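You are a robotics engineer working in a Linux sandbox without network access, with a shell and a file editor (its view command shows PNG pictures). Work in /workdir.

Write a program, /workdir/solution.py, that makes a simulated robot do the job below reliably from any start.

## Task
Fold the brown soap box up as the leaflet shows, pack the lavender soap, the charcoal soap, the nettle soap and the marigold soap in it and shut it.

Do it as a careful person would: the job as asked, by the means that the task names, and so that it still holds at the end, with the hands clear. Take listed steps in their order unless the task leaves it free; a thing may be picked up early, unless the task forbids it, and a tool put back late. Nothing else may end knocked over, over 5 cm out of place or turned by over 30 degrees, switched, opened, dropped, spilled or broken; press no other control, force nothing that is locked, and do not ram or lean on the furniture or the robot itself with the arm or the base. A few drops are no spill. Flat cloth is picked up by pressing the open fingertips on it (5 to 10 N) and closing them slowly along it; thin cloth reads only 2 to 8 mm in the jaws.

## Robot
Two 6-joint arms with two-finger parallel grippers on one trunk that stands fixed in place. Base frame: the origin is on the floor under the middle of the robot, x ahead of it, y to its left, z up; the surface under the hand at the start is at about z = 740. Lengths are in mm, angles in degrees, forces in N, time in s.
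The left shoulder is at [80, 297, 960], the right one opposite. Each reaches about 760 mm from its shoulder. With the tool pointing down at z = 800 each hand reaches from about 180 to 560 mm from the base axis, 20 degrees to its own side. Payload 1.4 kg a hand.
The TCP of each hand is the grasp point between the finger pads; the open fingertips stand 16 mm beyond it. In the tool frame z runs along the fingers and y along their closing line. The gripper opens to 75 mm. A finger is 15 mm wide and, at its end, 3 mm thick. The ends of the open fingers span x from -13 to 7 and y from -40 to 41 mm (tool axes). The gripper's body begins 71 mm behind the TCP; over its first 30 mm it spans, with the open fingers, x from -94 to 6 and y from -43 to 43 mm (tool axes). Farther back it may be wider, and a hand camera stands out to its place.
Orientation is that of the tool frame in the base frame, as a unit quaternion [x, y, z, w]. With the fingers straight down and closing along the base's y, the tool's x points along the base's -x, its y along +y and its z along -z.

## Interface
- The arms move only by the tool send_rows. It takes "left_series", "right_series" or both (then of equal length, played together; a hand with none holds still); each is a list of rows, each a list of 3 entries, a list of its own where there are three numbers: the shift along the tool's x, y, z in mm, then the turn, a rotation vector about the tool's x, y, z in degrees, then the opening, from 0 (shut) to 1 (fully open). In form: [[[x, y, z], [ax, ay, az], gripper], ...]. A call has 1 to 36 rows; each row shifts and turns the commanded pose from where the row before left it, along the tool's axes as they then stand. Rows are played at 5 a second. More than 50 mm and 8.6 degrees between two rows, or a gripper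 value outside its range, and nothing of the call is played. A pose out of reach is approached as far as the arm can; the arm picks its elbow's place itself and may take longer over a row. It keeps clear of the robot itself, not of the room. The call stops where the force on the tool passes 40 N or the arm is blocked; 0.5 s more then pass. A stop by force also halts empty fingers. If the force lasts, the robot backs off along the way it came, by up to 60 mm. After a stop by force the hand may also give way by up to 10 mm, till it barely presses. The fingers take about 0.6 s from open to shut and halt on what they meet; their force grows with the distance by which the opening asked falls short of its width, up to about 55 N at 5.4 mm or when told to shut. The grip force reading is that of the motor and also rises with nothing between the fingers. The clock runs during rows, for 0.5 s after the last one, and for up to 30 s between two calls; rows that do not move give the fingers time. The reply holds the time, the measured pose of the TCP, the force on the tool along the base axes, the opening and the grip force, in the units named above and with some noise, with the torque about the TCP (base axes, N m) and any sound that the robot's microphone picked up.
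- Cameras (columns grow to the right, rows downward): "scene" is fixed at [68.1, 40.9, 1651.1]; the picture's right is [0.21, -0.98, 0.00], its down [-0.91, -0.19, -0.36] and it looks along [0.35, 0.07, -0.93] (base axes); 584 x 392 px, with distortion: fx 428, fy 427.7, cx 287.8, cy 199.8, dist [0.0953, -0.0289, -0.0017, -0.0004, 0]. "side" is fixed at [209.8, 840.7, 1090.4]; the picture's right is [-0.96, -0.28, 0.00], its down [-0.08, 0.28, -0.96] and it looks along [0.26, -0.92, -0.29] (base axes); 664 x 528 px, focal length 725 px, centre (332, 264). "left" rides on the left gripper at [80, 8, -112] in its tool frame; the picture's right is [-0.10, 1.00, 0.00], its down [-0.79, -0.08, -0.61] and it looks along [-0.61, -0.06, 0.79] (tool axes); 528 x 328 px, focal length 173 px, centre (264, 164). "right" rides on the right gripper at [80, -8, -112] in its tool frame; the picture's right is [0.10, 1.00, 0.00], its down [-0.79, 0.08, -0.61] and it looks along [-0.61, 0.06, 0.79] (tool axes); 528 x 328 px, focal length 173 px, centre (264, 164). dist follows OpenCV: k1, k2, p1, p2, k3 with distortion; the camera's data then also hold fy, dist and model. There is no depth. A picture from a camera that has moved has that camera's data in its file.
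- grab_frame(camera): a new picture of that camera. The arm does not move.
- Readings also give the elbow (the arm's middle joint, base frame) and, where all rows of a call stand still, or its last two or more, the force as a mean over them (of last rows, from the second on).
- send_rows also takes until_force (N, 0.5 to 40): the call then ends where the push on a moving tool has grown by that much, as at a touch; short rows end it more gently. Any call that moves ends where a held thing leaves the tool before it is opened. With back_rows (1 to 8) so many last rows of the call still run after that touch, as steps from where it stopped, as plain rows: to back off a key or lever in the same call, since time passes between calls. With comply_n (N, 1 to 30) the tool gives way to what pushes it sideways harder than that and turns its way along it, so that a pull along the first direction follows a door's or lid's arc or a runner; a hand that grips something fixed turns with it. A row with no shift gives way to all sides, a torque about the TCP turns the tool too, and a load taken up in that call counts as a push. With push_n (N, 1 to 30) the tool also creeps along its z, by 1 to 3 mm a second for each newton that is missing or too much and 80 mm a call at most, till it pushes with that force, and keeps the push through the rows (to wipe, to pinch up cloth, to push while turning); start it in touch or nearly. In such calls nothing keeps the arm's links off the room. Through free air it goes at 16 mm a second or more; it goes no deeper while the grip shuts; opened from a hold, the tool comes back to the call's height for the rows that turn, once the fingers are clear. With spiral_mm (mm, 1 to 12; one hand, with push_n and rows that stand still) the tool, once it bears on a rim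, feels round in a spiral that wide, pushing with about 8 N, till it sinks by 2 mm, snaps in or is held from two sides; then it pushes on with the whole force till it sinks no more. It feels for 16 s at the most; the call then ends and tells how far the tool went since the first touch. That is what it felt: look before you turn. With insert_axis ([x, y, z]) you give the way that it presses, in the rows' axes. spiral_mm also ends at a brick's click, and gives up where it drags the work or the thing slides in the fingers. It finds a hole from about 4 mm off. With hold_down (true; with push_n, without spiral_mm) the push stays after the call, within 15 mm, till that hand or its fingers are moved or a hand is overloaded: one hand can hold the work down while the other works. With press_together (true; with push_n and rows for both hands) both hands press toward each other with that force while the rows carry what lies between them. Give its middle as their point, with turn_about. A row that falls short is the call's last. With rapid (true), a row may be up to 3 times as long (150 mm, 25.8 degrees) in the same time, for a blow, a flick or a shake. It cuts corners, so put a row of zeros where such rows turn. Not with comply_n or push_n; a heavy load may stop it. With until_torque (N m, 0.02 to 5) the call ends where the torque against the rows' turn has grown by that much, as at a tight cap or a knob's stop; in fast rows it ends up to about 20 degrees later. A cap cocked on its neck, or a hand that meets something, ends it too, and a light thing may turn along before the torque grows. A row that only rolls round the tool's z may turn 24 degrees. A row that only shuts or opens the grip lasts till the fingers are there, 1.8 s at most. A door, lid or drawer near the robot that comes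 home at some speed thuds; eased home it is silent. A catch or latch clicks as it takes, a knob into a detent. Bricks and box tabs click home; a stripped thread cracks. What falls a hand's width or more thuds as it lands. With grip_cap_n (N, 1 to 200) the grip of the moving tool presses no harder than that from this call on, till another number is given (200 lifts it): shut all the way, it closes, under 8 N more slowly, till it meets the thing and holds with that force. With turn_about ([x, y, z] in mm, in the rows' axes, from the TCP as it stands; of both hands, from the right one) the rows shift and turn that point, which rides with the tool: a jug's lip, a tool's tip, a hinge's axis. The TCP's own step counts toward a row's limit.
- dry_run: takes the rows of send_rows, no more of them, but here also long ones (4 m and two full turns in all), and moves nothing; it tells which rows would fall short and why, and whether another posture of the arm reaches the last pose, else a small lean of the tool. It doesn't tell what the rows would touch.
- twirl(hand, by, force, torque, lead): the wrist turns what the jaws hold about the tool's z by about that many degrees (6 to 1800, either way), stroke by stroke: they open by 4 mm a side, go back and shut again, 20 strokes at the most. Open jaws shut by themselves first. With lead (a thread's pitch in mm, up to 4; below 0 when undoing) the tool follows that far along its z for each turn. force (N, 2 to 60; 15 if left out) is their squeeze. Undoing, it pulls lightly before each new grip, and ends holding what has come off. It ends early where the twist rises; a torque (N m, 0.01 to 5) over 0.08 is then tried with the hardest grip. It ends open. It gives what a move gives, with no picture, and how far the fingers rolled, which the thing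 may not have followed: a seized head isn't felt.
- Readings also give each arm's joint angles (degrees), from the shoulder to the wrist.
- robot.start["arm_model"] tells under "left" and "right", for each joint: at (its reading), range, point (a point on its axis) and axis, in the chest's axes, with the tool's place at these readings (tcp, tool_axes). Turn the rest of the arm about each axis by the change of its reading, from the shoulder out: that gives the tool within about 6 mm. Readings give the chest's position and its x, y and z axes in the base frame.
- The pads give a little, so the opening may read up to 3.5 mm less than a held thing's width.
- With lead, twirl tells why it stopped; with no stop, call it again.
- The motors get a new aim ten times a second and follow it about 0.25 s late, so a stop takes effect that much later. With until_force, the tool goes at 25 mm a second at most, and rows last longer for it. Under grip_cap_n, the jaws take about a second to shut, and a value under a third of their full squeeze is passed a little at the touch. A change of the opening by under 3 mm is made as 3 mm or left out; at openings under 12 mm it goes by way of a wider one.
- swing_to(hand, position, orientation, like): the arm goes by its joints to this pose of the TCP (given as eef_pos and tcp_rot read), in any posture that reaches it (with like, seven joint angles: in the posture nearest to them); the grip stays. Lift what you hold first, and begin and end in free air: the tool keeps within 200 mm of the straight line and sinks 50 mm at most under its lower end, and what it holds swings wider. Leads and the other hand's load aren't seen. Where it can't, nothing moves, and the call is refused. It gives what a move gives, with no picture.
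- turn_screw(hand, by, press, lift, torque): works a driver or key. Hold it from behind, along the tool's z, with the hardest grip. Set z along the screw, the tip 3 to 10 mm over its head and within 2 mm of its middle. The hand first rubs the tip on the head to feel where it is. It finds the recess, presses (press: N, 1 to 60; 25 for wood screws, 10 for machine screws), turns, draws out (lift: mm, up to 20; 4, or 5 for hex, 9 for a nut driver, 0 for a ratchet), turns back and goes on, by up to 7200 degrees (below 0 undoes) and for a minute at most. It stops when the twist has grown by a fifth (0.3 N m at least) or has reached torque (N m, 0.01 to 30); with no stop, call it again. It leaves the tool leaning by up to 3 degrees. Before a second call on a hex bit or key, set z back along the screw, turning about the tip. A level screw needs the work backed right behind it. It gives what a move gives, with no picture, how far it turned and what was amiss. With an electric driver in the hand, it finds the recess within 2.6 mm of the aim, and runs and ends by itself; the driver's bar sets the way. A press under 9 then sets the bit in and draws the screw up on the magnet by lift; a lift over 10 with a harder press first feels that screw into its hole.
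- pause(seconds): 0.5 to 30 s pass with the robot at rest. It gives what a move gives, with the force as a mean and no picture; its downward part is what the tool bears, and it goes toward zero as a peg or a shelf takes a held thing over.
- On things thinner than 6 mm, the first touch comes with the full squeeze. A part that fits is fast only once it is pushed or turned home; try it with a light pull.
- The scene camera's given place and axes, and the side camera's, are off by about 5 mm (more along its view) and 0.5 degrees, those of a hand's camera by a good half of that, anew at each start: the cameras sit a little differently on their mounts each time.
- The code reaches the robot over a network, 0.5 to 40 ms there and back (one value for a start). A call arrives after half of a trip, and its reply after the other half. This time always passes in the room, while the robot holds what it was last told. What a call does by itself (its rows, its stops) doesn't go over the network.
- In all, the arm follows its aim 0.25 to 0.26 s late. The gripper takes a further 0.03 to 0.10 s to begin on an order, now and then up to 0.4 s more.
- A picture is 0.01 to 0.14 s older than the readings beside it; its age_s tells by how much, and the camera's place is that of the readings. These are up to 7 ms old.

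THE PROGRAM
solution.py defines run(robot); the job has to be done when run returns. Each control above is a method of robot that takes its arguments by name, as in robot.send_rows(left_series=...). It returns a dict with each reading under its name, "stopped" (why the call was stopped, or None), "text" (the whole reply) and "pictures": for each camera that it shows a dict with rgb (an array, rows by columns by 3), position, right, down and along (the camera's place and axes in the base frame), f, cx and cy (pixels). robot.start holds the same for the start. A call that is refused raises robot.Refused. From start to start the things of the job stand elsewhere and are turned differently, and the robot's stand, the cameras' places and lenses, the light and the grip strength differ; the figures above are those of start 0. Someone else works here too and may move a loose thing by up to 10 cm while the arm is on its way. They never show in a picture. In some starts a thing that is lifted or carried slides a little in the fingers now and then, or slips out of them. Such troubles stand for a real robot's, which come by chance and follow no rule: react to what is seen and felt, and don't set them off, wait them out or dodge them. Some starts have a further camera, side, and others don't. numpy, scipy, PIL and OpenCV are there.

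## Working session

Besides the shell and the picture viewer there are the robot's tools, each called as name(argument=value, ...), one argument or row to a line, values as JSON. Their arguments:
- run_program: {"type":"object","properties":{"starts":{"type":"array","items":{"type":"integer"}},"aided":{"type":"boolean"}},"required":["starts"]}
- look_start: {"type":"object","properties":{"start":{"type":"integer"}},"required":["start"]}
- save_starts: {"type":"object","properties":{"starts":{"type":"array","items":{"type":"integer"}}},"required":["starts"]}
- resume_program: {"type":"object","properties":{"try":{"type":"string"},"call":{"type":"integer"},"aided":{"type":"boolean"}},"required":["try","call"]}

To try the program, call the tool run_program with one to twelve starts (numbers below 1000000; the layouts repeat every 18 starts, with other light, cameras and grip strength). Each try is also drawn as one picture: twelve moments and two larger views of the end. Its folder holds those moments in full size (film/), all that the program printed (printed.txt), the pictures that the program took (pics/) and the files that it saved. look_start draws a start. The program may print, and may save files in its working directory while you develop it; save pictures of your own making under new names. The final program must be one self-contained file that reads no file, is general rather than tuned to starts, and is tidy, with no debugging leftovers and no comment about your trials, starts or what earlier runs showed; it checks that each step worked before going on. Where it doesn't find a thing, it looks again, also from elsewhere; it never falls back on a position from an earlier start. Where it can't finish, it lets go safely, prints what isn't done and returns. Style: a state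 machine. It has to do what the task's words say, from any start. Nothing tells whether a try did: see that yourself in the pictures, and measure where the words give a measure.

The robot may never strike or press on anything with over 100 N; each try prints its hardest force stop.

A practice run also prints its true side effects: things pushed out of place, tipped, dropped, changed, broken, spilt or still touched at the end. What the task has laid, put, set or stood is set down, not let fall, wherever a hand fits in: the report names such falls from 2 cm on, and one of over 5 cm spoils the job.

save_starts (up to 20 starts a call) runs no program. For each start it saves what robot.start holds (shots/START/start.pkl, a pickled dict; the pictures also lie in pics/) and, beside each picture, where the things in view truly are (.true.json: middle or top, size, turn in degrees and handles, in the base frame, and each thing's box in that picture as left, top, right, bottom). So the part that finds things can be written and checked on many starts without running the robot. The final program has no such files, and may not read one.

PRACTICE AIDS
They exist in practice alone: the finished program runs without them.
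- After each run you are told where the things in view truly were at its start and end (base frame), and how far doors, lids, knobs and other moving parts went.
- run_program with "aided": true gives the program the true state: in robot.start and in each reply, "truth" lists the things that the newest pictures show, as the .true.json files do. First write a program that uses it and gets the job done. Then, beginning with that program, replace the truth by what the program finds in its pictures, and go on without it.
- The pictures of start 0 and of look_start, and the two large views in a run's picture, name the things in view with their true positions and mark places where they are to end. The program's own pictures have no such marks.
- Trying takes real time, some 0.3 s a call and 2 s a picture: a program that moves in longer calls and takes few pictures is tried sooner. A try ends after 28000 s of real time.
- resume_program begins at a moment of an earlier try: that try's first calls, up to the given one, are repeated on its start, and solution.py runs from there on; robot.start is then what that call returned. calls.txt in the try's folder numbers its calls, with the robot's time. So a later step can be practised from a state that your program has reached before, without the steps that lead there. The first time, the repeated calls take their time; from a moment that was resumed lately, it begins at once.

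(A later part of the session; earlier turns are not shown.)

```bash
cd /workdir; cat src/a_geom.py src/b_arm.py src/e_rig.py
```

```text
import re

import cv2
import numpy as np
from scipy.ndimage import map_coordinates
from scipy.optimize import least_squares
from scipy.spatial.transform import Rotation

TABLE = 740.0
UP = np.array([0.0, 0.0, 1.0])


class Trouble(Exception):
    """A step did not work."""


# ---------------------------------------------------------------- geometry

def vec(*values):
    return np.array(values, float)


def sin(degrees):
    return np.sin(np.radians(degrees))


def cos(degrees):
    return np.cos(np.radians(degrees))


def bearing(x, y):
    return np.degrees(np.arctan2(y, x))


def wrap(degrees, period=360.0):
    return (degrees + period / 2) % period - period / 2


def rot(degrees):
    """The matrix of a rotation vector."""
    return cv2.Rodrigues(np.radians(np.array(degrees, float)))[0]


def unrot(matrix):
    return Rotation.from_matrix(matrix).as_rotvec(degrees=True)


def yaw(degrees):
    return rot([0, 0, degrees])


def orient(heading, pitch=0.0, roll=0.0):
    """Tool pointing down, its slanted side (-x) toward the heading.

    The fingertips lead along the heading by pitch, and to its left by roll.
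    """
    return yaw(heading) @ rot([0, -pitch, 0]) @ rot([roll, 0, 0]) @ np.diag([-1.0, 1.0, -1.0])


UPPER_ARM, FOREARM, WRIST = 264.0, vec(-60, 0, 245), 74.0
HAND = vec(44, 0, 166.3)
JOINT_LOW = vec(-148, -88, 20, -88, 2, -118)
JOINT_HIGH = vec(173, 118, 175, 88, 178, 118)
JOINT_STIFFNESS = vec(78, 78, 78, 11, 11, 11)  # N m per radian


def shoulder(side):
    """side is 1 for the left arm and -1 for the right one."""
    return vec(60, 300 * side, 960)


def chain(side, q):
    """The joints' places and axes, and the tool's rotation."""
    R = yaw(-side * q[0])
    places, axes = [shoulder(side), shoulder(side) + R @ [20, 0, 0]], [-side * UP]
    for angle, link in zip(q[1:4], (UP * UPPER_ARM, FOREARM, UP * WRIST)):
        axes.append(R[:, 1])
        R = R @ rot([0, angle, 0])
        places.append(places[-1] + R @ link)
    axes.append(-side * R[:, 0])
    R = R @ rot([side * (90 - q[4]), 0, 0]) @ yaw(-side * q[5])
    return np.array(places + places[-1:]), np.array(axes + [-side * R[:, 2]]), R


def forward(side, q):
    """Joint angles to the pose of the TCP."""
    places, _, R = chain(side, q)
    return places[-1] + R @ HAND, R


def lead(side, q, point, force):
    """How far the soft joints' command must lead for a point of the tool to exert a force."""
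    places, axes, R = chain(side, q)
    levers = (places[-1] + R @ (HAND + point) - places) / 1000
    return np.degrees((np.cross(levers, force) * axes).sum(1) / JOINT_STIFFNESS)


def inverse(side, p, R):
    """Joint angles for a pose of the TCP; the elbow is straight where it is too far."""
    w = p - R @ HAND - shoulder(side)
    swing = bearing(w[0], w[1])
    Q = yaw(-swing) @ R
    z = Q[:, 2]
    dip = bearing(z[0], -z[2])
    out, up = np.hypot(w[0], w[1]) - 20 - WRIST * cos(dip), w[2] + WRIST * sin(dip)
    a, b = UPPER_ARM, np.linalg.norm(FOREARM)
    c = np.clip(np.hypot(out, up), 30, a + b - 1e-6)
    q2 = 90 - bearing(out, up) - np.degrees(np.arccos((a * a + c * c - b * b) / (2 * a * c)))
    q3 = 180 - np.degrees(np.arccos((a * a + b * b - c * c) / (2 * a * b))) + bearing(FOREARM[2], -FOREARM[0])
    x = vec(-sin(dip), 0, -cos(dip))
    spin = bearing(Q[:, 0] @ x, Q[:, 0] @ np.cross(z, x))
    lean = np.degrees(np.arcsin(np.clip(z[1], -1, 1)))
    return vec(-side * swing, q2, q3, dip + 90 - q2 - q3, 90 + side * lean, -side * spin)


def slack(q):
    """Degrees left to the nearest joint stop."""
    return min((q - JOINT_LOW).min(), (JOINT_HIGH - q).min())


# ---------------------------------------------------------------- arms

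OPENING = 75.0
TIP = 16.0
ELBOW_BEND = 50.0  # with a straighter elbow the force readings are poor
SHELF = 148.0  # x of the robot's own front
HAND_HULL = np.array([(0, 41, 16), (0, -41, 16), (6, 62, -60), (6, -62, -60), (-94, 43, -71), (-94, -43, -71),
                      (100, 0, -112)], float)


class Aim:
    """A waypoint: where a point of the tool is to be, how the tool is turned, and what it exerts there."""

    def __init__(self, place, R, gap=None, point=(0, 0, TIP), force=(0, 0, 0)):
        self.place, self.R, self.gap = np.array(place, float), R, gap
        self.point, self.force = np.array(point, float), np.array(force, float)
        self.trim = np.zeros(6)

    @property
    def tcp(self):
        return self.place - self.R @ self.point

    def toward(self, other, t):
        here = self.tcp + self.R @ other.point
        aim = Aim(here + (other.place - here) * t, self.R @ rot(unrot(self.R.T @ other.R) * t), other.gap,
                  other.point, self.force + (other.force - self.force) * t)
        return aim.trimmed(self.trim + (other.trim - self.trim) * t)

    def trimmed(self, trim):
        """The same waypoint with the joints' commands offset."""
        aim = Aim(self.place, self.R, self.gap, self.point, self.force)
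        aim.trim = trim
        return aim

    def shifted(self, by, gap=None, force=(0, 0, 0)):
        return Aim(self.place + by, self.R, gap, self.point, force)


class Arm:
    """One arm. Poses are true ones: the errors of the readings are taken out."""

    def __init__(self, name, reply):
        self.name = name
        self.side = 1 if name == "left" else -1
        self.joint_error = np.zeros(6)
        self.base_error = np.zeros(3)
        self.read(reply)
        self.gap = OPENING
        self.sent = self.motor_pose
        self.aim = Aim(*self.pose, point=(0, 0, 0))
        picture = reply["pictures"][name]
        p, R = self.motor_pose
        self.eye = R.T @ (np.array(picture["position"]) - p), R.T @ camera_axes(picture)
        self.eye_shift = np.zeros(3)
        self.eye_turn = np.zeros(3)

    def read(self, reply):
        self.motor_pose = (np.array(reply[self.name + "_eef_pos"], float),
                           Rotation.from_quat(reply[self.name + "_tcp_rot"]).as_matrix())
        self.width = reply[self.name + "_width"]
        self.force = np.array(reply[self.name + "_force"], float)

    def true(self, motor_pose):
        p, R = forward(self.side, inverse(self.side, *motor_pose) + self.joint_error)
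        return p + self.base_error, R

    def joints(self, p, R):
        return inverse(self.side, p - self.base_error, R) - self.joint_error

    @property
    def pose(self):
        return self.true(self.motor_pose)

    def target(self, aim):
        """Joint angles for a waypoint; far from the shoulder the tool leans, as little as will do."""
        out = aim.place - shoulder(self.side)
        axis = np.cross(out, UP) / np.hypot(out[0], out[1])

        def leaning(lean):
            R = rot(axis * lean) @ aim.R
            q = self.joints(aim.place - R @ aim.point, R)
            return q, q[3] < JOINT_HIGH[3] - 7 and q[2] > ELBOW_BEND

        low = next((lean for lean in range(0, 70, 4) if leaning(lean)[1]), 70) - 4
        if low < 0:
            return leaning(0)[0]
        for step in (2, 1, 0.5, 0.25, 0.125):
            low += step * (not leaning(low + step)[1])
        return leaning(low + 0.125)[0]

    def command(self, aim):
        q = self.target(aim)
        return q + lead(self.side, q, aim.point, aim.force) + aim.trim

    def point(self, on_tool):
        p, R = self.pose
        return p + R @ on_tool

    def corrected(self, limit):
        """The trim that takes up what the arm lags behind its aim, worth a push of limit N at the most."""
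        aim = self.aim
        trim = aim.trim + self.target(aim) - inverse(self.side, *self.motor_pose)
        return trim * min(1.0, limit / (np.abs(trim / vec(0.4, 0.4, 0.3, 1.3, 1.0, 0.5)).max() + 1e-9))

    def miss(self):
        return np.linalg.norm(self.point(self.aim.point) - self.aim.place)

    def clear(self, q):
        """Whether the hand keeps off the robot's own front with these joint angles."""
        p, R = forward(self.side, q)
        hull = p + HAND_HULL @ R.T
        return ((hull[:, 0] > SHELF + 27) | (hull[:, 2] > 852)).all()

    def stride(self, joints, step, turn):
        """The number of rows that a run of joint angles needs."""
        poses = [forward(self.side, q) for q in joints]
        load = max(max(np.linalg.norm(b[0] - a[0]) / step, np.linalg.norm(unrot(a[1].T @ b[1])) / turn)
                   for a, b in zip(poses, poses[1:]))
        return max(1, int(np.ceil(load * (len(poses) - 1))))

    def rows(self, way, step=40.0, turn=8.0):
        """Rows along straight lines through the waypoints."""
        rows, gap = [], self.gap
        for aim in way:
            gap = gap if aim.gap is None else aim.gap
            count = self.stride([self.command(self.aim.toward(aim, t)) for t in np.linspace(0, 1, 5)], step, turn)
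            rows += [(self.command(self.aim.toward(aim, t)), gap) for t in np.arange(1, count + 1) / count]
            self.aim = aim
        return rows

    def swing_rows(self, way):
        """Rows through the waypoints that move the joints evenly, for free air."""
        rows, q, gap = [], inverse(self.side, *self.sent), self.gap
        for aim in way:
            gap = gap if aim.gap is None else aim.gap
            end = np.clip(self.command(aim), JOINT_LOW + 1, JOINT_HIGH - 1)
            count = self.stride(np.linspace(q, end, 7), 45, 8)
            rows += [(joints, gap) for joints in np.linspace(q, end, count + 1)[1:]]
            q, self.aim = end, aim
        return rows

    def series(self, rows):
        """The rows as send_rows takes them; the arm notes them as sent."""
        series = []
        for q, self.gap in rows:
            p, R = forward(self.side, np.clip(q, JOINT_LOW + 0.5, JOINT_HIGH - 0.5))
            p0, R0 = self.sent
            shift, spin = R0.T @ (p - p0), unrot(R0.T @ R)
            shift *= min(1.0, 49.5 / (np.linalg.norm(shift) + 1e-9))
            spin *= min(1.0, 8.5 / (np.linalg.norm(spin) + 1e-9))
            series.append([shift.tolist(), spin.tolist(), float(np.clip(self.gap / OPENING, 0, 1))])
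            self.sent = p0 + R0 @ shift, R0 @ rot(spin)
        return series

    def camera(self, picture):
        """True place and axes of the hand camera for one of its pictures."""
        R = camera_axes(picture) @ self.eye[1].T
        p, R = self.true((np.array(picture["position"]) - R @ self.eye[0], R))
        return p + R @ (self.eye[0] + self.eye_shift), R @ rot(self.eye_turn) @ self.eye[1]



# ---------------------------------------------------------------- the robot

class Rig:
    """Both arms, the cameras and what is known about the table."""

    def __init__(self, robot):
        self.robot = robot
        self.left, self.right = self.arms = [Arm(name, robot.start) for name in ("left", "right")]
        self.reply = robot.start
        self.clicks = 0
        self.laden = None  # the arm that holds a soap
        self.box = None
        self.unsure = {}  # the folds that have been worked on since the last look, with their ranges
        self.scene = None  # where the fixed camera truly is
        self.edge = None  # x of the table's near edge
        self.room = None  # the range of x that the flat blank may take up
        self.lane = None  # y of the line that the box is worked on
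        self.soaps = {}

    def other(self, arm):
        return self.right if arm is self.left else self.left

    def nearer(self, y):
        return self.left if y > 0 else self.right

    def take(self, reply):
        self.reply = reply
        self.clicks += sum(line.count("click") for line in reply["text"].split("\n") if line.startswith("heard"))
        for arm in self.arms:
            arm.read(reply)

    def send(self, series, options):
        """One call. Card that springs out of the fingers is no trouble: then it gives the row that it stopped in."""
        self.take(self.robot.send_rows(**{arm.name + "_series": rows for arm, rows in series.items()}, **options))
        stopped = self.reply["stopped"]
        if stopped and "left the tool" in stopped and not self.laden:
            for arm in self.arms:
                arm.sent = arm.motor_pose
            return int(re.search(r"\d+", stopped)[0])
        if stopped or "out of reach" in self.reply["text"]:
            raise Trouble(stopped or "a pose is out of reach")
        return 0

    def play(self, plans, again=3, **options):
        """Plays rows for one arm or both; it is trouble if they do not all run."""
        count = max(len(rows) for rows in plans.values())
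        plans = {arm: rows + rows[-1:] * (count - len(rows)) for arm, rows in plans.items()}
        for first in range(0, count, 36):
            row = self.send({arm: arm.series(rows[first:first + 36]) for arm, rows in plans.items()}, options)
            if row and not again:
                raise Trouble("the card keeps slipping")
            if row:
                left = {arm: plans[arm][first + row - 1:] if arm in plans else arm.rows([arm.aim]) for arm in self.arms}
                return self.play({arm: rows[:1] * 2 + rows for arm, rows in left.items()}, again - 1, **options)

    def move(self, arm, *way, step=20.0, turn=8.0, **options):
        self.play({arm: arm.rows(way, step, turn)}, **options)

    def together(self, way, step=20.0):
        """Moves both arms through the waypoints that way(arm) gives."""
        self.play({arm: arm.rows(way(arm), step) for arm in self.arms})

    def trace(self, ways, limit, step=15.0):
        """Goes through waypoints one call each, leaning on the soft joints by up to limit N."""
        for aims in zip(*ways.values()):
            self.play({arm: arm.rows([aim.trimmed(arm.corrected(limit))], step) for arm, aim in zip(ways, aims)})

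    def settle(self, *arms, within=2.0):
        """Takes up what the arms fall short of their aims in free air."""
        for _ in range(3):
            ways = {arm: [arm.aim] for arm in arms if arm.miss() > within}
            if ways:
                self.trace(ways, 4.0)

    def grip(self, gap, *arms, **options):
        """Opens or shuts the fingers and waits for them."""
        for arm in arms:
            arm.gap = gap
        if self.send(dict.fromkeys(arms, [[[0, 0, 0], [0, 0, 0], gap / OPENING]] * 2), options):
            self.play({arm: arm.rows([arm.aim]) * 3 for arm in self.arms})

    def pinch(self, *arms, **options):
        """Shuts the fingers on card."""
        self.grip(0, *arms, **options)
        if not all(0.7 < arm.width < 14 for arm in arms):
            raise Trouble("no card between the fingers")

    def swing(self, ways):
        self.play({arm: arm.swing_rows(way) for arm, way in ways.items()})

    def rest(self, seconds=0.5):
        self.take(self.robot.pause(seconds=seconds))

    def lift(self, *arms, height=130.0):
        """Eases off, rises straight up over the walls, and goes on up away from the other hand."""
        def way(arm):
            z = arm.aim.place[2] - TABLE
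            rises = (0, 0), (0, 10), (0, max(20, 58 - z)), (35 * arm.side, max(30, height - z))
            return [arm.aim.shifted(vec(0, aside, rise)) for aside, rise in rises]

        self.play({arm: arm.rows(way(arm), 25) for arm in arms})

    def aside(self, arm):
        return Aim((290, 330 * arm.side, 915), orient(0, 10), OPENING)

    def park(self, *arms):
        self.swing({arm: [self.aside(arm)] for arm in arms or self.arms})

    def nudge(self, steps, gaps, **options):
        """Shifts hands in the base frame from wherever their commands are, whatever comes of it."""
        series = {arm.name + "_series": [[(arm.motor_pose[1].T @ step).tolist(), [0, 0, 0], gaps[arm] / OPENING]
                                         for step in steps[arm]] for arm in steps}
        self.take(self.robot.send_rows(**series, **options))

    def let_go(self):
        """From wherever the hands are: opens them, gets them up and brings their commands back in step."""
        def height(arm):
            return arm.point(vec(0, 0, TIP))[2] - TABLE

        arm, self.laden = self.laden, None
        if arm and arm.width > 20:
            self.nudge({arm: [-5 * UP] * int(np.clip(height(arm) / 5 - 1, 1, 30))}, {arm: 0}, until_force=7)
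        gaps = {arm: min(OPENING, arm.width + 14 * (arm.width > 0.7)) for arm in self.arms}
        self.nudge(dict.fromkeys(self.arms, [0 * UP] * 2), gaps, grip_cap_n=200)
        for attempt in range(10):
            low = sorted((arm for arm in self.arms if height(arm) < 120), key=height, reverse=True)
            if not low:
                break
            movers = low[attempt // 3 % len(low):][:1] if attempt % 3 == 0 or attempt == 1 else self.arms
            gaps.update({arm: OPENING for arm in movers if attempt and gaps[arm] > 1})
            self.nudge({arm: [vec(0, arm.side * (2 if height(arm) < 48 else 12), 14 * (height(arm) < 170))] * 4
                        for arm in movers}, gaps)
        else:
            raise Trouble("a hand does not come free")
        for arm in sorted(self.arms, key=lambda arm: -arm.side * arm.pose[0][1]):
            aim = self.aside(arm)
            p, R = forward(arm.side, arm.command(aim))
            self.take(self.robot.swing_to(hand=arm.name, position=p.tolist(),
                                          orientation=Rotation.from_matrix(R).as_quat().tolist()))
            if self.reply["stopped"]:
                raise Trouble(self.reply["stopped"])
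            arm.sent, arm.aim, arm.gap = (p, R), aim, gaps[arm]

    def picture(self, name):
        return self.robot.grab_frame(camera=name)["pictures"][name]

    def look(self, arm):
        picture = self.picture(arm.name)
        return View(picture, arm.camera(picture))

    def overview(self):
        return View(self.picture("scene"), self.scene)

    def on_box(self, place, heading=0.0, pitch=0.0, roll=0.0, gap=None, point=(0, 0, TIP), force=(0, 0, 0)):
        """A waypoint given in the box frame."""
        box = self.box
        return Aim(box.at(place), orient(box.heading + heading, pitch, roll), gap, point, yaw(box.heading) @ force)

    def on_panel(self, name, folds, place, R, gap=None, force=(0, 0, 0)):
        """A waypoint given on a panel as it lies in the flat blank, with the box folded so."""
        turn, shift = self.box.frames(folds)[name]
        return Aim(turn @ place + shift, turn @ R, gap, force=yaw(self.box.heading) @ force)

    def fingertip(self, arm):
        """Where the middle between the fingertips is in the box frame."""
        return self.box.local(arm.point(vec(0, 0, TIP)))

    def lookout(self, arm):
        box = self.box
        place = np.clip(box.x, 320, 430), np.clip(box.y, -90, 90) + 125 * arm.side, TABLE + 140
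        return Aim(place, orient(-85 * arm.side, 28), OPENING)

    def inspect(self):
        """Looks at the box from both sides and learns its place and folds anew."""
        for _ in range(2):
            before = self.box.pose
            self.swing({arm: [self.lookout(arm)] for arm in self.arms})
            self.rest()
            views = [self.look(arm) for arm in self.arms]
            self.park()
            track(self.box, views + [self.overview()], self.unsure)
            if np.linalg.norm(self.box.pose - before) < 60:
                break
        self.unsure = {}
```

```bash
cd /workdir; cat src/d_box.py src/d_track.py
```

```text
# ---------------------------------------------------------------- the box
# Box frame: the origin is on the table under the middle of the base, u points to the lid, v to its left.

CARD = 2.6
SIDE_V, END_U, EAR_U, WALL = 91.4, 74.1, 70.8, 39.3
TOP_U, INNER_U, LID_U, FLAP_U, WING_V = -113.4, -120.3, 113.4, 251.0, 86.3

# The left half of the flat blank's outline, from the inner wall to the tuck flap.
HALF_BLANK = [(-157.5, 0), (-157.5, 32), (-160.5, 33), (-160.5, 67), (-157.5, 68), (-157.5, 85.9), (-121.4, 88.7),
              (-121.4, 118.7), (-101.5, 128.7), (-71, 128.7), (-71, 130.7), (71, 130.7), (71, 128.7),
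              (97.5, 128.7), (117.3, 118.7), (117.3, 86.3), (119.2, 86.3), (126.2, 100.3), (139.3, 110.4),
              (154.4, 118), (233.5, 118), (245.3, 87.1), (251, 86.3), (251, 82.6), (282.8, 70.4), (282.8, 0)]


def mirrored(half):
    return np.array(half + [(u, -v) for u, v in half[::-1] if v], float)


BLANK = mirrored(HALF_BLANK)


def rim(polygon, spacing=3.0):
    """Points along a clockwise outline, with its direction and outward normal there."""
    points, along = [], []
    for a, b in zip(polygon, np.roll(polygon, -1, 0)):
        length = np.linalg.norm(b - a)
        for t in np.arange(3, length - 2.99, spacing):
            points.append(a + (b - a) * t / length)
            along.append((b - a) / length)
    points, along = (np.pad(x, ((0, 0), (0, 1))) for x in (points, along))
    return points, along, np.cross(UP, along)


def panels():
    """Name: parent, flat outline, a point of the crease, and the axis that the panel folds about."""
    table = {
        "base": (None, [(-END_U, 0), (-END_U, 90), (END_U, 90), (END_U, 0)], 0, 0),
        "front": ("base", [(TOP_U, 0), (TOP_U, 88.7), (-END_U, 88.7), (-END_U, 0)], -END_U, 1),
        "top": ("front", [(INNER_U, 0), (INNER_U, 88.7), (TOP_U, 88.7), (TOP_U, 0)], TOP_U, 1),
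        "inner": ("top", HALF_BLANK[:6] + [(INNER_U, 88.7), (INNER_U, 0)], INNER_U, 1),
        "back": ("base", [(END_U, 0), (END_U, 88.7), (LID_U, 88.7), (LID_U, 0)], END_U, -1),
        "lid": ("back", [(LID_U, 0), (LID_U, WING_V), (FLAP_U, WING_V), (FLAP_U, 0)], LID_U, -1),
        "flap": ("lid", [(FLAP_U, 0)] + HALF_BLANK[-3:], FLAP_U, -1)}
    table = {name: (parent, mirrored(half), vec(u, 0, CARD / 2), vec(0, sign, 0))
             for name, (parent, half, u, sign) in table.items()}
    for side, hand in ((1, "left"), (-1, "right")):
        for name, parent, outline, u, v, axis in (
                ("side", "base", [(-71, SIDE_V), (-71, 130.7), (71, 130.7), (71, SIDE_V)], 0, SIDE_V, (side, 0, 0)),
                ("front ear", hand + " side", [(-121.4, 94)] + HALF_BLANK[7:10] + [(-71, 94)], -EAR_U, 0, (0, 1, 0)),
                ("back ear", hand + " side", [(71, 94)] + HALF_BLANK[12:15] + [(117.3, 94)], EAR_U, 0, (0, -1, 0)),
                ("wing", "lid", HALF_BLANK[16:22], 0, WING_V, (side, 0, 0))):
            outline = np.array(outline[::side], float) * [1, side]
            table[hand + " " + name] = parent, outline, vec(u, v * side, CARD / 2), vec(*axis)
    return table


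PANELS = panels()


class Box:
    """Where the box lies and how far each panel is folded."""

    def __init__(self, x, y, heading):
        self.x, self.y, self.heading = x, y, heading
        self.folds = dict.fromkeys(PANELS, 0.0)
        self.fixed = {"base"}  # the panels that cannot turn any more

    @property
    def pose(self):
        return vec(self.x, self.y, self.heading)

    def outline(self):
        """The corners of the flat blank in the base frame."""
        return self.at(np.pad(BLANK, ((0, 0), (0, 1))))

    def at(self, points):
        return np.asarray(points, float) @ yaw(self.heading).T + [self.x, self.y, TABLE]

    def local(self, points):
        return (np.asarray(points, float) - [self.x, self.y, TABLE]) @ yaw(self.heading)

    def frames(self, folds=None):
        """For each panel the turn and shift that take its flat points to the base frame."""
        folds = {**self.folds, **(folds or {})}
        frames = {None: (yaw(self.heading), vec(self.x, self.y, TABLE))}
        for name, (parent, _, point, axis) in PANELS.items():
            (R, t), turn = frames[parent], rot(axis * folds[name])
            frames[name] = R @ turn, R @ (point - turn @ point) + t
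        return frames


def lid_rise(box):
    """The angle at which the middle of the lid stands over the back crease."""
    turn, shift = box.frames()["lid"]
    u, _, z = box.local(turn @ vec(182, 0, CARD / 2) + shift)
    return bearing(u - END_U, z - CARD / 2)


def find_blank(views):
    """The flat blank's rough place, by laying its shape over the table seen from above."""
    cell = 4.0
    xs, ys = np.arange(-150, 1100, cell), np.arange(-750, 750, cell)
    card = np.clip(sum(view.plan(view.cardness(), xs, ys, TABLE + CARD) for view in views), -1, 1)
    best = None
    for heading in np.arange(-180, 180, 2.0):
        corners = (BLANK @ yaw(heading)[:2, :2].T / cell + 80)[:, ::-1]
        shape = cv2.fillPoly(np.zeros((161, 161), np.uint8), [np.int32(corners * 16)], 1, shift=4)
        border = cv2.dilate(shape, np.ones((9, 9), np.uint8)) - shape
        pattern = shape / shape.sum() - 0.6 * border / border.sum()
        score = cv2.matchTemplate(card, pattern.astype(np.float32), cv2.TM_CCORR) / 1.6
        i, j = np.unravel_index(score.argmax(), score.shape)
        if best is None or score[i, j] > best[0]:
            best = score[i, j], Box(xs[i + 80], ys[j + 80], heading)
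    return best


def place_camera(view, box, rough):
    """Moves the view's camera so that the flat blank's outline fits; tells whether it did."""
    points, along, outward = rim(BLANK)
    clear = ~((abs(points[:, 1]) < 98) & (abs(abs(points[:, 0]) - 119) < 4))
    turn = yaw(box.heading)
    points, along, outward = box.at(points[clear]), along[clear] @ turn.T, outward[clear] @ turn.T
    if rough:
        card = cv2.GaussianBlur(view.cardness().astype(np.float32), (0, 0), 2)
        probes = [view.local(points[::3] + outward[::3] * d) for d in (-12, 12)]

        def fit(spin):
            inside, outside = (view.pixels(probe @ rot(spin)) for probe in probes)
            return ((sample(card, inside) - sample(card, outside)) * view.shows(inside) * view.shows(outside)).sum()

        grid = np.arange(-10, 10.1, 2)
        view.axes = view.axes @ rot(max(((a, b, c) for a in grid for b in grid for c in (-6, -3, 0, 3, 6)), key=fit))
    for reach in (16, 12, 8, 5, 3, 2, 2):
        edge = points + np.outer(((view.position - points) * outward).sum(1) < 0, UP * CARD)
        pixels, normal = normals(view, edge, along, outward)
        steps = np.arange(-reach - 3, reach + 3.1, 0.5)
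        line = pixels[:, None] + normal[:, None] * steps[:, None]
        warm, grey = sample(view.warm, line), sample(view.grey, line)
        plausible = (warm[:, :-12] > 0.3) & (warm[:, :-12] < 1) & (warm[:, 12:] < 0.25) & (grey[:, 12:] > 0.45)
        offset, strength = peak((warm[:, 4:-8] - warm[:, 8:-4]) * plausible, steps[6:-6])
        good = (strength > 0.12) & view.shows(pixels) & (view.local(edge)[:, 2] > 20)
        if good.sum() < 80:
            return False
        found, local = (pixels + normal * offset[:, None])[good], view.local(edge[good])

        def misses(x):
            return ((view.pixels((local - x[:3]) @ rot(x[3:] / 4)) - found) * normal[good]).sum(1)

        result = least_squares(lambda x: np.r_[misses(x), x * 0.03], np.zeros(6), loss="cauchy",
                               f_scale=max(0.5, reach / 4), max_nfev=8)
        view.position, view.axes = view.position + view.axes @ result.x[:3], view.axes @ rot(result.x[3:] / 4)
    return (abs(misses(result.x)) < 0.5).sum() > max(130, 0.75 * good.sum())


def calibrate(arms, box, sightings):
    """Fits both arms' errors and the blank's place to the sightings (arm, picture, camera on the box)."""
    eye_shifts = [arm.eye_shift for arm in arms]
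    start = vec(box.x, box.y, box.heading)
    spread = np.r_[np.tile([0.5, 0.6, 0.7, 5, 4, 4, 20, 20, 20, 0.7, 0.7, 0.7, 0.35, 0.35, 0.35], 2), 10, 10, 2]

    def misses(x):
        box.x, box.y, box.heading = start + x[30:]
        out = [x / spread]
        for arm, eye_shift, own in zip(arms, eye_shifts, x[:30].reshape(2, 15)):
            arm.joint_error, arm.base_error = own[:6].copy(), own[6:9].copy()
            arm.eye_shift, arm.eye_turn = eye_shift + own[9:12], own[12:].copy()
            usual = vec(380, 100 * arm.side, 820), orient(0)
            out.append((arm.true(usual)[0] - usual[0]) / 6)
        for arm, picture, (position, axes) in sightings:
            p, R = arm.camera(picture)
            out += [(p - box.at(position)) / 0.7, unrot(R @ (yaw(box.heading) @ axes).T) / 0.17]
        return np.concatenate(out)

    rest = misses(least_squares(misses, np.zeros(33), x_scale=spread, loss="soft_l1", max_nfev=25).x)
    return np.sqrt(np.mean(rest[39:] ** 2))



# ---------------------------------------------------------------- following the box in pictures

def panel_map():
    """Which panel each square millimetre of the flat blank belongs to."""
    labels = np.full((500, 300), -1, np.int8)
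    for index, (_, outline, _, _) in enumerate(PANELS.values()):
        cv2.fillPoly(labels, [np.int32((outline + MAP_ORIGIN - 0.5)[:, ::-1] * 16)], index, shift=4)
    return labels


def panel_rims():
    """Points on the panels' rims: their panel, place, direction and outward normal, and whether card is cut there."""
    parts = []
    for index, (_, outline, _, _) in enumerate(PANELS.values()):
        points, along, outward = rim(outline, RIM_SPACING)
        beyond = np.int32(points + 1.8 * outward)[:, :2] + MAP_ORIGIN
        cut = PANEL_MAP[beyond[:, 0], beyond[:, 1]] < 0
        parts.append((np.full(len(points), index), points + UP * CARD / 2, along, outward, cut))
    return [np.concatenate(column) for column in zip(*parts)]


MAP_ORIGIN, RIM_SPACING = np.array([190, 150]), 7.0
PANEL_MAP = panel_map()
RIM_PANEL, RIM_POINT, RIM_ALONG, RIM_OUTWARD, RIM_CUT = panel_rims()
CORNER_PANEL = np.concatenate([np.full(len(panel[1]), index) for index, panel in enumerate(PANELS.values())])
CORNER_POINT = np.pad(np.concatenate([panel[1] for panel in PANELS.values()]), ((0, 0), (0, 1))) + UP * CARD / 2


def placed(box):
    """The panels' turns and shifts, and their corners in the base frame."""
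    frames = box.frames()
    turns, shifts = (np.array([frames[name][part] for name in PANELS]) for part in (0, 1))
    return turns, shifts, np.einsum("nij,nj->ni", turns[CORNER_PANEL], CORNER_POINT) + shifts[CORNER_PANEL]


class Evidence:
    """What a view has to say on where card is and where its edges run."""

    def __init__(self, view):
        self.view = view
        dark = (view.grey < 0.45) & (view.warm < 0.25)
        dark[:view.height // 3] = False
        fingers = cv2.dilate(cv2.medianBlur(np.uint8(dark), 5), np.ones((7, 7), np.uint8)) > 0
        card = np.clip(np.minimum(view.warm - 0.27, 1.1 - view.warm) / 0.12, -1, 1)
        card = np.minimum(card, np.clip((0.22 - abs(view.green)) / 0.05, -1, 1))
        self.card = np.float32(card * ~fingers * np.clip(view.grey / 0.2 - 0.3, 0, 1))

        def slopes(image):
            return [cv2.Sobel(np.float32(image), cv2.CV_32F, *order) / 8 for order in ((1, 0), (0, 1))]

        wx, wy = slopes(cv2.GaussianBlur(np.clip(view.warm, 0, 0.6), (0, 0), 0.9))
        gx, gy = slopes(np.log(view.grey + 0.1))
        grain = [cv2.GaussianBlur(part, (0, 0), 1.1) for part in (gx * gx - gy * gy, 2 * gx * gy)]
        self.maps = np.dstack([wx, wy, *grain]) * np.float32(~fingers)[..., None]

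    def shape(self, corners):
        """The pixels that the panels with these corners cover."""
        pixels = np.int32(np.clip(self.view.project(corners), -2000, 2000) * 16)
        mask = np.zeros(self.card.shape, np.uint8)
        for polygon in np.split(pixels, np.flatnonzero(np.diff(CORNER_PANEL)) + 1):
            cv2.fillPoly(mask, [polygon], 1, shift=4)
        return mask

    def cover(self, corners):
        """How much more card than other things lies under the panels."""
        mask = self.shape(corners)
        return cv2.mean(self.card, mask)[0] * cv2.countNonZero(mask)

    def share(self, box):
        """The part of the box's shape that shows card."""
        return cv2.mean(np.uint8(self.card > 0.2), self.shape(placed(box)[2]))[0]

    def search(self, box):
        """For each of several headings, the place on the whole table that suits the box's shape best."""
        xs, ys = np.arange(-120, 1000, 6.0), np.arange(-720, 720, 6.0)
        card = self.view.plan(self.card, xs, ys, TABLE + 15)
        corners = box.local(placed(box)[2])
        for heading in box.heading + np.arange(-90, 91, 15):
            outline = cv2.convexHull(np.int32((corners @ yaw(heading).T)[:, 1::-1] / 6 + 50))
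            shape = cv2.fillPoly(np.zeros((101, 101), np.float32), [outline], 1)
            score = cv2.matchTemplate(card, 2 * shape - cv2.dilate(shape, np.ones((7, 7))), cv2.TM_CCORR)
            i, j = np.unravel_index(score.argmax(), score.shape)
            yield xs[i + 50], ys[j + 50], heading

    def edges(self, turns, shifts, points, along, outward, across):
        """The length of the panels' visible rims that lies on edges of the picture."""
        view = self.view
        eye = np.einsum("pji,pj->pi", turns, view.position - shifts)[:, None]
        rays = (points + outward - view.position) @ turns
        share = (CARD / 2 - eye[..., 2]) / (rays[..., 2] + 1e-9)
        cells = np.int32(np.clip(eye[..., :2] + share[..., None] * rays[..., :2] + MAP_ORIGIN, 0, (499, 299)))
        hit = PANEL_MAP[cells[..., 0], cells[..., 1]] == np.arange(len(turns))[:, None]
        seen = ~(hit & (share > 0) & (share < 1 - 3.5 / np.linalg.norm(points - view.position, axis=1))).any(0)
        middle, ahead, beyond, face = view.project(points[seen] + np.array([0 * along, along, outward, across])[:, seen])
        length = np.linalg.norm(ahead - middle, axis=1) + 1e-9
        normal = (ahead - middle)[:, ::-1] * [-1, 1] / length[:, None]
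        normal *= np.sign(((beyond - middle) * normal).sum(1))[:, None]
        brink = middle + normal * abs(((face - middle) * normal).sum(1))[:, None] * CARD / 2

        def at(image, pixels):
            return cv2.remap(image, np.float32(pixels[None]), None, cv2.INTER_LINEAR)[0]

        (x, y), grain = normal.T, at(self.maps, middle)[:, 2:]
        outline = np.clip(-(at(self.maps, brink)[:, :2] * normal).sum(1) / 0.13, 0, 1.3)
        line = np.sqrt(np.clip(grain[:, 0] * (x * x - y * y) + grain[:, 1] * 2 * x * y, 0, None))
        line = np.tanh(line / 0.08) * np.clip(at(self.card, middle - 3 * normal) + 0.5, 0, 1)
        strength = np.maximum(outline, 0.7 * line) - np.where(RIM_CUT[seen], 0.2, 0.12)
        return (strength * np.minimum(length, 1.2) * view.shows(middle)).sum() * RIM_SPACING


def likeness(box, evidence):
    """How well a box fits the pictures."""
    turns, shifts, corners = placed(box)
    turn = turns[RIM_PANEL]
    points, along, outward = (np.einsum("nij,nj->ni", turn, x) for x in (RIM_POINT, RIM_ALONG, RIM_OUTWARD))
    points += shifts[RIM_PANEL]
    return sum(0.15 * part.cover(corners) + part.edges(turns, shifts, points, along, outward, turn[..., 2])
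               for part in evidence)


def track(box, views, unsure):
    """Fits the box's place and folds to the views; unsure gives the ranges of the folds that may have changed much."""
    names = ["x", "y", "heading"] + [name for name in PANELS if name not in box.fixed]
    expected = np.r_[box.pose, [box.folds[name] for name in names[3:]]]
    doubt = np.array([40, 40, 15] + [25 if name in unsure else 5 for name in names[3:]])
    evidence, scores = [Evidence(view) for view in views], {}

    def put(state):
        box.x, box.y, box.heading = state[:3]
        box.folds.update(zip(names[3:], state[3:]))

    def score(state):
        key = state.round(2).tobytes()
        if key not in scores:
            put(state)
            scores[key] = likeness(box, evidence) - 6 * np.log1p(((state - expected) / doubt) ** 2).sum()
        return scores[key] if 150 < state[0] < 700 and abs(state[1]) < 400 else -np.inf

    def unit(**amounts):
        return np.array([amounts.get(name, 0.0) for name in names])

    def climb(state, moves, steps):
        for step in steps:
            for move in moves:
                for sign in (1, -1):
                    while score(state + sign * step * move) > score(state):
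                        state = state + sign * step * move
        return state

    def sweep(state, step, *group):
        places = [names.index(name) for name in group if name in unsure]
        ranges = [np.arange(*unsure[names[i]], step / (2 if names[i] in ("back", "lid") else 1)) for i in places]
        grid = np.array(np.meshgrid(*ranges)).reshape(len(places), -1).T
        trials = np.tile(state, (len(grid) + 1, 1))
        trials[1:, places] = grid
        return max(trials, key=score)

    def refold(state, pairs):
        for pair in pairs:
            if set(pair) <= set(unsure):
                state = climb(sweep(state, 9, *pair), [unit(**{name: 1}) for name in pair], (3,))
        for name in names:
            if name in unsure:
                state = sweep(state, 4, name)
        return state

    slides = [unit(x=1), unit(y=1), unit(heading=0.4), unit(y=1, heading=-0.4), unit(y=1, heading=0.4)]
    bends = [unit(**{name: 2}) for name in names[3:]] + [unit(**{a: 2, b: -2}) for a, b in CHAINS] + [
        unit(**{a: 2, b: -3}) for a, b in CHAINS]
    state = max(climb(refold(expected, ()), slides, (4, 2)), climb(expected, slides, (32, 16, 8, 4, 2)), key=score)
    put(state)
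    if np.linalg.norm(state[:3] - expected[:3]) > 25 or evidence[-1].share(box) < 0.45:
        starts = [np.r_[pose, expected[3:]] for pose in evidence[-1].search(box)]
        state = max([state] + [climb(start, slides, (16, 8, 4, 2)) for start in starts], key=score)
    state = climb(refold(np.r_[state[:3], expected[3:]], CHAINS), slides, (4, 2))
    state = refold(state, CHAINS)
    for step in (2, 1, 0.5):
        state = climb(climb(state, slides, (2 * step, step)), bends, (max(step, 1),))
    put(state)
    if evidence[-1].share(box) < 0.3:
        put(expected)
        raise Trouble("the box is not to be seen")


CHAINS = [("front", "top"), ("top", "inner"), ("back", "lid"), ("lid", "flap")]
```

```bash
cd /workdir; cat src/y_dev.py vb.sh outs.sh show.py sub.py
```

```text
# ---- dev hooks
import pickle, builtins, copy, time
np.set_printoptions(suppress=True, linewidth=200, precision=1)
_f = open('out.txt', 'w'); _v = open('verb.txt', 'w')
def note(*a, only=False):
    for f in (_v,) if only else (_f, _v): builtins.print(*[round(float(x), 2) if isinstance(x, (float, np.floating)) else x for x in a], file=f, flush=True)
def print(*a): note('##', *a)
class Abort(BaseException): pass
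DEV = dict(truth_box=False, truth_soap=False, stop=None, visits=4, troubles=4, verbose=False, resume=None)
class Spy:
    def __init__(s, robot):
        s.robot = robot; s.start = robot.start; s.Refused = robot.Refused; s.n = 0; s.T = {}; s.when = {}; s.seen = []; s.log = []; s.rig = None; s.tag = ''; s.truth(robot.start)
    def truth(s, r):
        if r.get('truth') is not None and r.get('pictures'):
            s.seen = []
            for t in r['truth']:
                k = t['name'].replace('brown soap box', '').strip() or 'box'; s.T[k] = t; s.seen.append(k); s.when[k] = s.n
    def __getattr__(s, name):
        def call(**kw):
            try: r = getattr(s.robot, name)(**kw)
            finally: s.n += 1
            s.truth(r)
            if name == 'grab_frame':
                c = kw['camera']; p = dict(r['pictures'][c]); p['rgb'] = cv2.imencode('.png', p['rgb'])[1]; g = s.rig
                s.log.append(dict(n=s.n, cam=c, pic=p, T=dict(s.T), when=dict(s.when), seen=list(s.seen), tag=s.tag, box=dump(g.box), unsure=dict(g.unsure),
                                  arms=dump(g.arms), scene=g.scene, soaps=dump(g.soaps)))
            elif name != 'dry_run':
                extra = [l for l in r['text'].split('\n') if not l.startswith(('t:', 'left_', 'right_', 'chest', 'left joints allow', 'right joints allow', 'stops so far'))]
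                if extra or r['stopped']: note('   !', s.n, [l.replace('the commanded pose is now the measured one', '').replace('approached as far as the arm can', '') for l in extra])
            return r
        return call
SAVED = {}; TOLD = {}
def keep(rig, tag):
    spy = rig.robot; d = {k: v for k, v in rig.__dict__.items() if k not in ('robot', 'reply')}
    SAVED[spy.n] = pickle.dumps(dict(n=spy.n, T=spy.T, when=spy.when, d=dump(d), state=tag))
def dump(x):
    if isinstance(x, (Arm, Box, Aim, Soap)): return ('@', type(x).__name__, {k: dump(v) for k, v in x.__dict__.items()})
    if isinstance(x, dict): return {k: dump(v) for k, v in x.items()}
    if isinstance(x, list): return [dump(v) for v in x]
    return copy.deepcopy(x)
def undump(x):
    if isinstance(x, tuple) and len(x) == 3 and isinstance(x[0], str) and x[0] == '@':
        o = object.__new__(globals()[x[1]]); o.__dict__.update(undump(x[2]))
    if isinstance(x, tuple) and len(x) == 3 and isinstance(x[0], str) and x[0] == '@':
        if x[1] == 'Box' and not hasattr(o, 'fixed'):
            o.fixed = {'base'}
            if front_is_locked(o) and o.folds['flap'] > 30:
                tray = [name for name in PANELS if name.split()[-1] in ("front", "top", "inner", "side", "ear")]; o.folds.update(dict.fromkeys(tray, 89.5)); o.fixed.update(tray)
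        return o
    if isinstance(x, dict): return {k: undump(v) for k, v in x.items()}
    if isinstance(x, list): return [undump(v) for v in x]
    return x
def begin(robot, resume=None):
    spy = Spy(robot)
    if not resume: spy.rig = Rig(spy); return spy.rig, surveying
    if isinstance(resume, list):
        def far(r):
            d = undump(pickle.loads(pickle.load(open('/workdir/runs/%s/keep.pkl' % r[0], 'rb'))[r[1]])['d'])
            return sum(np.linalg.norm(a.motor_pose[0] - robot.start[a.name + '_eef_pos']) for a in d['arms'])
        resume = min(resume, key=far); note('resume', resume, far(resume))
    SAVED.update({n: v for n, v in pickle.load(open('/workdir/runs/%s/keep.pkl' % resume[0], 'rb')).items() if n <= resume[1]})
    k = pickle.loads(SAVED[resume[1]]); rig = object.__new__(Rig); rig.__dict__.update(undump(k['d']))
    rig.left, rig.right = rig.arms; rig.robot = spy; rig.reply = robot.start; spy.n = k['n']; spy.T = k['T']; spy.when = k['when']; spy.rig = rig
    return rig, globals()[{'raising_front': 'folding_front', 'kneading_front': 'folding_front', 'rolling_front': 'folding_front'}.get(k['state'], k['state'])]
def finish(rig):
    pickle.dump(rig.robot.log, open('log.pkl', 'wb')); pickle.dump(SAVED, open('keep.pkl', 'wb'))
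ints = lambda v: ','.join('%d' % round(x) for x in v)
def say(rig, arm, tag='', only=False):
    a = arm.aim; R1 = arm.pose[1]; b = rig.box; Q = yaw(-b.heading)
    note(' ', arm.name[0], rig.robot.n, ints(b.local(a.place)), ints(Q @ a.force) if a.force.any() else '', 'tip', ints(b.local(arm.point(a.point))), 'rot', ints(Q @ unrot(R1 @ a.R.T)), 'F', ints(Q @ arm.force), 'w%.1f' % arm.width, tag, only=only)
short = lambda k: ''.join(w[0] for w in k.split()).upper() if k != 'flap' else 'FL'
def angles(rig, *cams):
    seen = set(); T = rig.robot.T
    for c in cams: rig.picture(c); seen |= set(rig.robot.seen)
    if 'box' not in T: return ''
    b = T['box']
    now = {short(k): '%.0f' % T[k]['now'] for k in sorted(seen) if 'now' in T[k]}
    if 'box' in seen: now['box'] = '%d,%d,%d/%d/%d' % (*b['centre'], wrap(b['yaw'] + 90), b['tilt'])
    out = ' '.join('%s=%s' % (k, v) for k, v in now.items() if v != TOLD.get(k, '0') and (v != '-0' or k in TOLD)); TOLD.update(now)
    return '[' + out + ']'
TNAME = {'front': 'front wall', 'top': 'wall top', 'inner': 'inner wall', 'back': 'back wall', 'lid': 'lid', 'flap': 'lid flap', 'left wing': 'left lid wing', 'right wing': 'right lid wing'}
def tpose(T):
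    b = T['box']; return vec(b['centre'][0], b['centre'][1], wrap(b['yaw'] + 90))
def tback(T):
    l = T['lid']; p = tpose(T)
    return float(bearing((vec(*l['centre'][:2]) - p[:2]) @ vec(cos(p[2]), sin(p[2])) - END_U, l['centre'][2] - 741.3) - bearing(39.3 + 68.8 * cos(l['now']), 68.8 * sin(l['now'])))
def warp(off, x, y, h):
    a, b = off; d = b[2] - a[2]; return (*(b[:2] + yaw(d)[:2, :2] @ (vec(x, y) - a[:2])), wrap(h + d))
def tbox(T, off=None, when=None):
    box = Box(*(warp(off, *tpose(T)) if off else tpose(T)))
    for k in PANELS:
        t = T.get(TNAME.get(k, k))
        if t and 'now' in t: box.folds[k] = t['now']
    if when and 'lid' in T and when.get('back wall', -9) < when['lid'] - 6: box.folds['back'] = tback(T)
    return box
def tell(box, old=None):
    return '%.0f,%.0f,%.0f ' % tuple(box.pose) + ' '.join('%s=%.0f' % (short(k), v) for k, v in box.folds.items() if abs(v - (old.folds[k] if old else 0)) > 3.5)
def overlay(view, box, scale=2, colour=(0, 255, 0)):
    im = cv2.resize(np.ascontiguousarray(view.picture['rgb'][..., ::-1]), None, fx=scale, fy=scale, interpolation=cv2.INTER_CUBIC)
    return wire(im, view, box, scale, colour)
def wire(im, view, box, scale, colour):
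    F = box.frames()
    for k, (_, o, _, _) in PANELS.items():
        R, t = F[k]; P = np.c_[o, np.full(len(o), CARD / 2)] @ R.T + t
        if (view.local(P)[:, 2] > 10).all():
            cv2.polylines(im, [np.int32(((view.project(P) + .5) * scale - .5) * 16)], True, colour, 1, cv2.LINE_AA, 4)
    return im
def tsoap(rig, name):
    t = rig.robot.T[name + ' soap']; x, y, h = warp(rig.off, *t['centre'][:2], t['yaw'])
    return Soap(name, x, y, h, CARD if t['centre'][2] > 753.5 else 0.0)

def patch(rig):
    G = globals(); spy = rig.robot; real = {k: G.get(k) for k in ('survey', 'track', 'find_soaps', 'fit_soap')}; last = [None]
    def survey_(rig):
        real['survey'](rig); note('survey', tell(rig.box), 'edge', rig.edge, 'room', np.round(rig.room), 'stations', np.round(stations(rig)))
        if 'box' in spy.T: rig.off = tpose(spy.T), rig.box.pose; note('off', rig.off[1] - rig.off[0])
    def track_(box, views, unsure):
        try:
            if not DEV['truth_box']: return real['track'](box, views, unsure)
            t = tbox(spy.T, rig.off, spy.when); box.x, box.y, box.heading = t.pose; box.folds.update(t.folds)
        finally:
            if 'box' in spy.T:
                t = tbox(spy.T, rig.off, spy.when); fresh = [k for k in PANELS if spy.when.get(TNAME.get(k, k), -9) > spy.n - 4]
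                for k in PANELS:
                    if k not in fresh: t.folds[k] = box.folds[k] if abs(box.folds[k] - t.folds[k]) > 14 else t.folds[k]
                e = box.pose - t.pose; d = {k: box.folds[k] - v for k, v in t.folds.items()}; d['top'] += d.pop('inner')
                err = (ints(e) + ' ' if (abs(e) > (3.5, 3.5, 1.8)).any() else '') + ' '.join('%s%+.0f' % (short(k), v) for k, v in d.items() if abs(v) > 12.5 and not (front_is_locked(t) and front_is_locked(box) and ('ear' in k or k == 'top')))
                note('   T', tell(t, last[0]), 'tilt %d' % spy.T['box']['tilt'] if spy.T['box']['tilt'] else '', 'ERR ' + err if err else ''); last[0] = t
            else: note('   B', tell(box, last[0])); last[0] = copy.deepcopy(box)
    def find_soaps_(rig, views):
        if DEV['truth_soap']: return {n: tsoap(rig, n) for n in SOAP_NAMES if spy.when.get(n + ' soap', -9) > spy.n - len(views)}
        return real['find_soaps'](rig, views)
    def fit_soap_(rig, view, soap):
        if not DEV['truth_soap']: return real['fit_soap'](rig, view, soap)
        s = tsoap(rig, soap.name); s.heading = soap.heading + wrap(s.heading - soap.heading, 180); return s
    G.update(survey=survey_, track=track_, find_soaps=find_soaps_, fit_soap=fit_soap_)
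    def traced(name):
        f = G[name]
        def g(rig, *a, **k):
            note(' >', name, spy.n, *[x.name if hasattr(x, 'name') else np.round(x) if isinstance(x, float) else '' if isinstance(x, tuple) else x for x in a]); spy.tag = name
            if name == 'carry_soap': p = a[1]; note('     ', p[0].name, '(%.0f,%.0f,%.0f)' % (a[0].x, a[0].y, a[0].heading), '->(%.0f,%.0f)' % (p[1].x, p[1].y), p[2:])
            try: f(rig, *a, **k); spy.tag = ''
            except Trouble:
                for arm in rig.arms: say(rig, arm)
                if DEV.get('snap', True):
                    for c in ('left', 'right', 'side' if 'side' in spy.start['pictures'] else 'scene'): rig.picture(c)
                spy.tag = ''; raise
        G[name] = g
    for n in ('turn_blank shift_box raise_side fold_ear tip_tray raise_back pry_front roll_front seat_front carry_soap fold_flap fold_wing crease_flap lower_lid tuck_flap press_lid').split(): traced(n)
    play = Rig.play
    def play_(self, plans, *a, **o):
        play(self, plans, *a, **o)
        v = DEV['verbose'] or {}
        for arm in plans:
            if not spy.tag or not self.box: continue
            c = v[spy.tag](arm, len(plans)) if spy.tag in v else ()
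            say(self, arm, angles(self, *c) if c else '', only=True)
    Rig.play = play_

def run(robot):
    rig, state = begin(robot, DEV['resume']); patch(rig); visits = {}; troubles = 0; t0 = time.time()
    try:
        while state:
            name = state.__name__
            visits[name] = visits.get(name, 0) + 1; keep(rig, name)
            if name == DEV['stop']: break
            if visits[name] > DEV['visits'] + {'clearing': 4, 'packing': 6, 'turning': 2, 'raising_sides': 1, 'folding_back_ears': 2, 'folding_front_ears': 2, 'folding_front': 3, 'folding_wings': 2}.get(name, 0): note('GAVE UP', name); return
            try: state = state(rig)
            except (Trouble, robot.Refused) as trouble:
                note('## TROUBLE', rig.robot.n, name, str(trouble)[:60]); troubles += 1
                if troubles > DEV['troubles']: return
                recover(rig)
        note('END', rig.robot.n, 't', rig.reply['t'], 'real', time.time() - t0, 'clicks', rig.clicks)
    except Abort: note('ABORT')
    finally: finish(rig)
#!/bin/bash
# vb.sh RUN from to : verbose log between two calls
awk -v a=$2 -v b=$3 '{ n=0; if ($1=="l"||$1=="r"||$1=="!") n=$2; else if ($1==">") n=$3; if (n) cur=n; if (cur>=a && cur<=b) print }' runs/$1/verb.txt | sed "s/\.0\b//g; s/  */ /g; s/ rot [-0-9]*,[-0-9]*,[-0-9]*/${R:+&}/; s/ \[\]//" | cut -c1-${W:-200}
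#!/bin/bash
# outs.sh NNN [starts]: print out.txt of a batch
for D in $(ls -d runs/$1_start${2:-*}/ | sort -V); do echo "#### $D"; cat $D/out.txt 2>/dev/null| sed "s/\.0\b//g; s/  */ /g; s/(the readings are from after the stop)//" | cut -c1-${W:-220} | awk '{ if ($1=="T"||$1=="B"||$1=="left"||$1=="right") printf " %s",$0; else printf "\n%s",$0 } END {print ""}' | sed "s/  */ /g"; tail -4 $D/printed.txt | cut -c1-300; done
from lab import *
a=sys.argv; show(a[1],[int(x) for x in a[4:]],int(a[2]),float(a[3]))
def sub(f,a,b,c=1):
    f=f if '/' in f else [__import__('glob').glob('/workdir/src/%s*.py'%f)][0][0]
    s=open(f).read(); assert a in s,(f,a); open(f,'w').write(s.replace(a,b,c))
def subdef(f,name,new,until=None):
    f=__import__('glob').glob('/workdir/src/%s*.py'%f)[0]
    s=open(f).read(); i=s.index('def %s('%name); ind=s[s.rfind('\n',0,i)+1:i]; i-=len(ind)
    import re
    m=re.search(r'\n\n+(?=%s\S)'%(' {0,%d}'%len(ind)),s[i:]); j=i+m.start() if m else len(s)-1
    open(f,'w').write(s[:i]+new.strip('\n')+s[j:])
```

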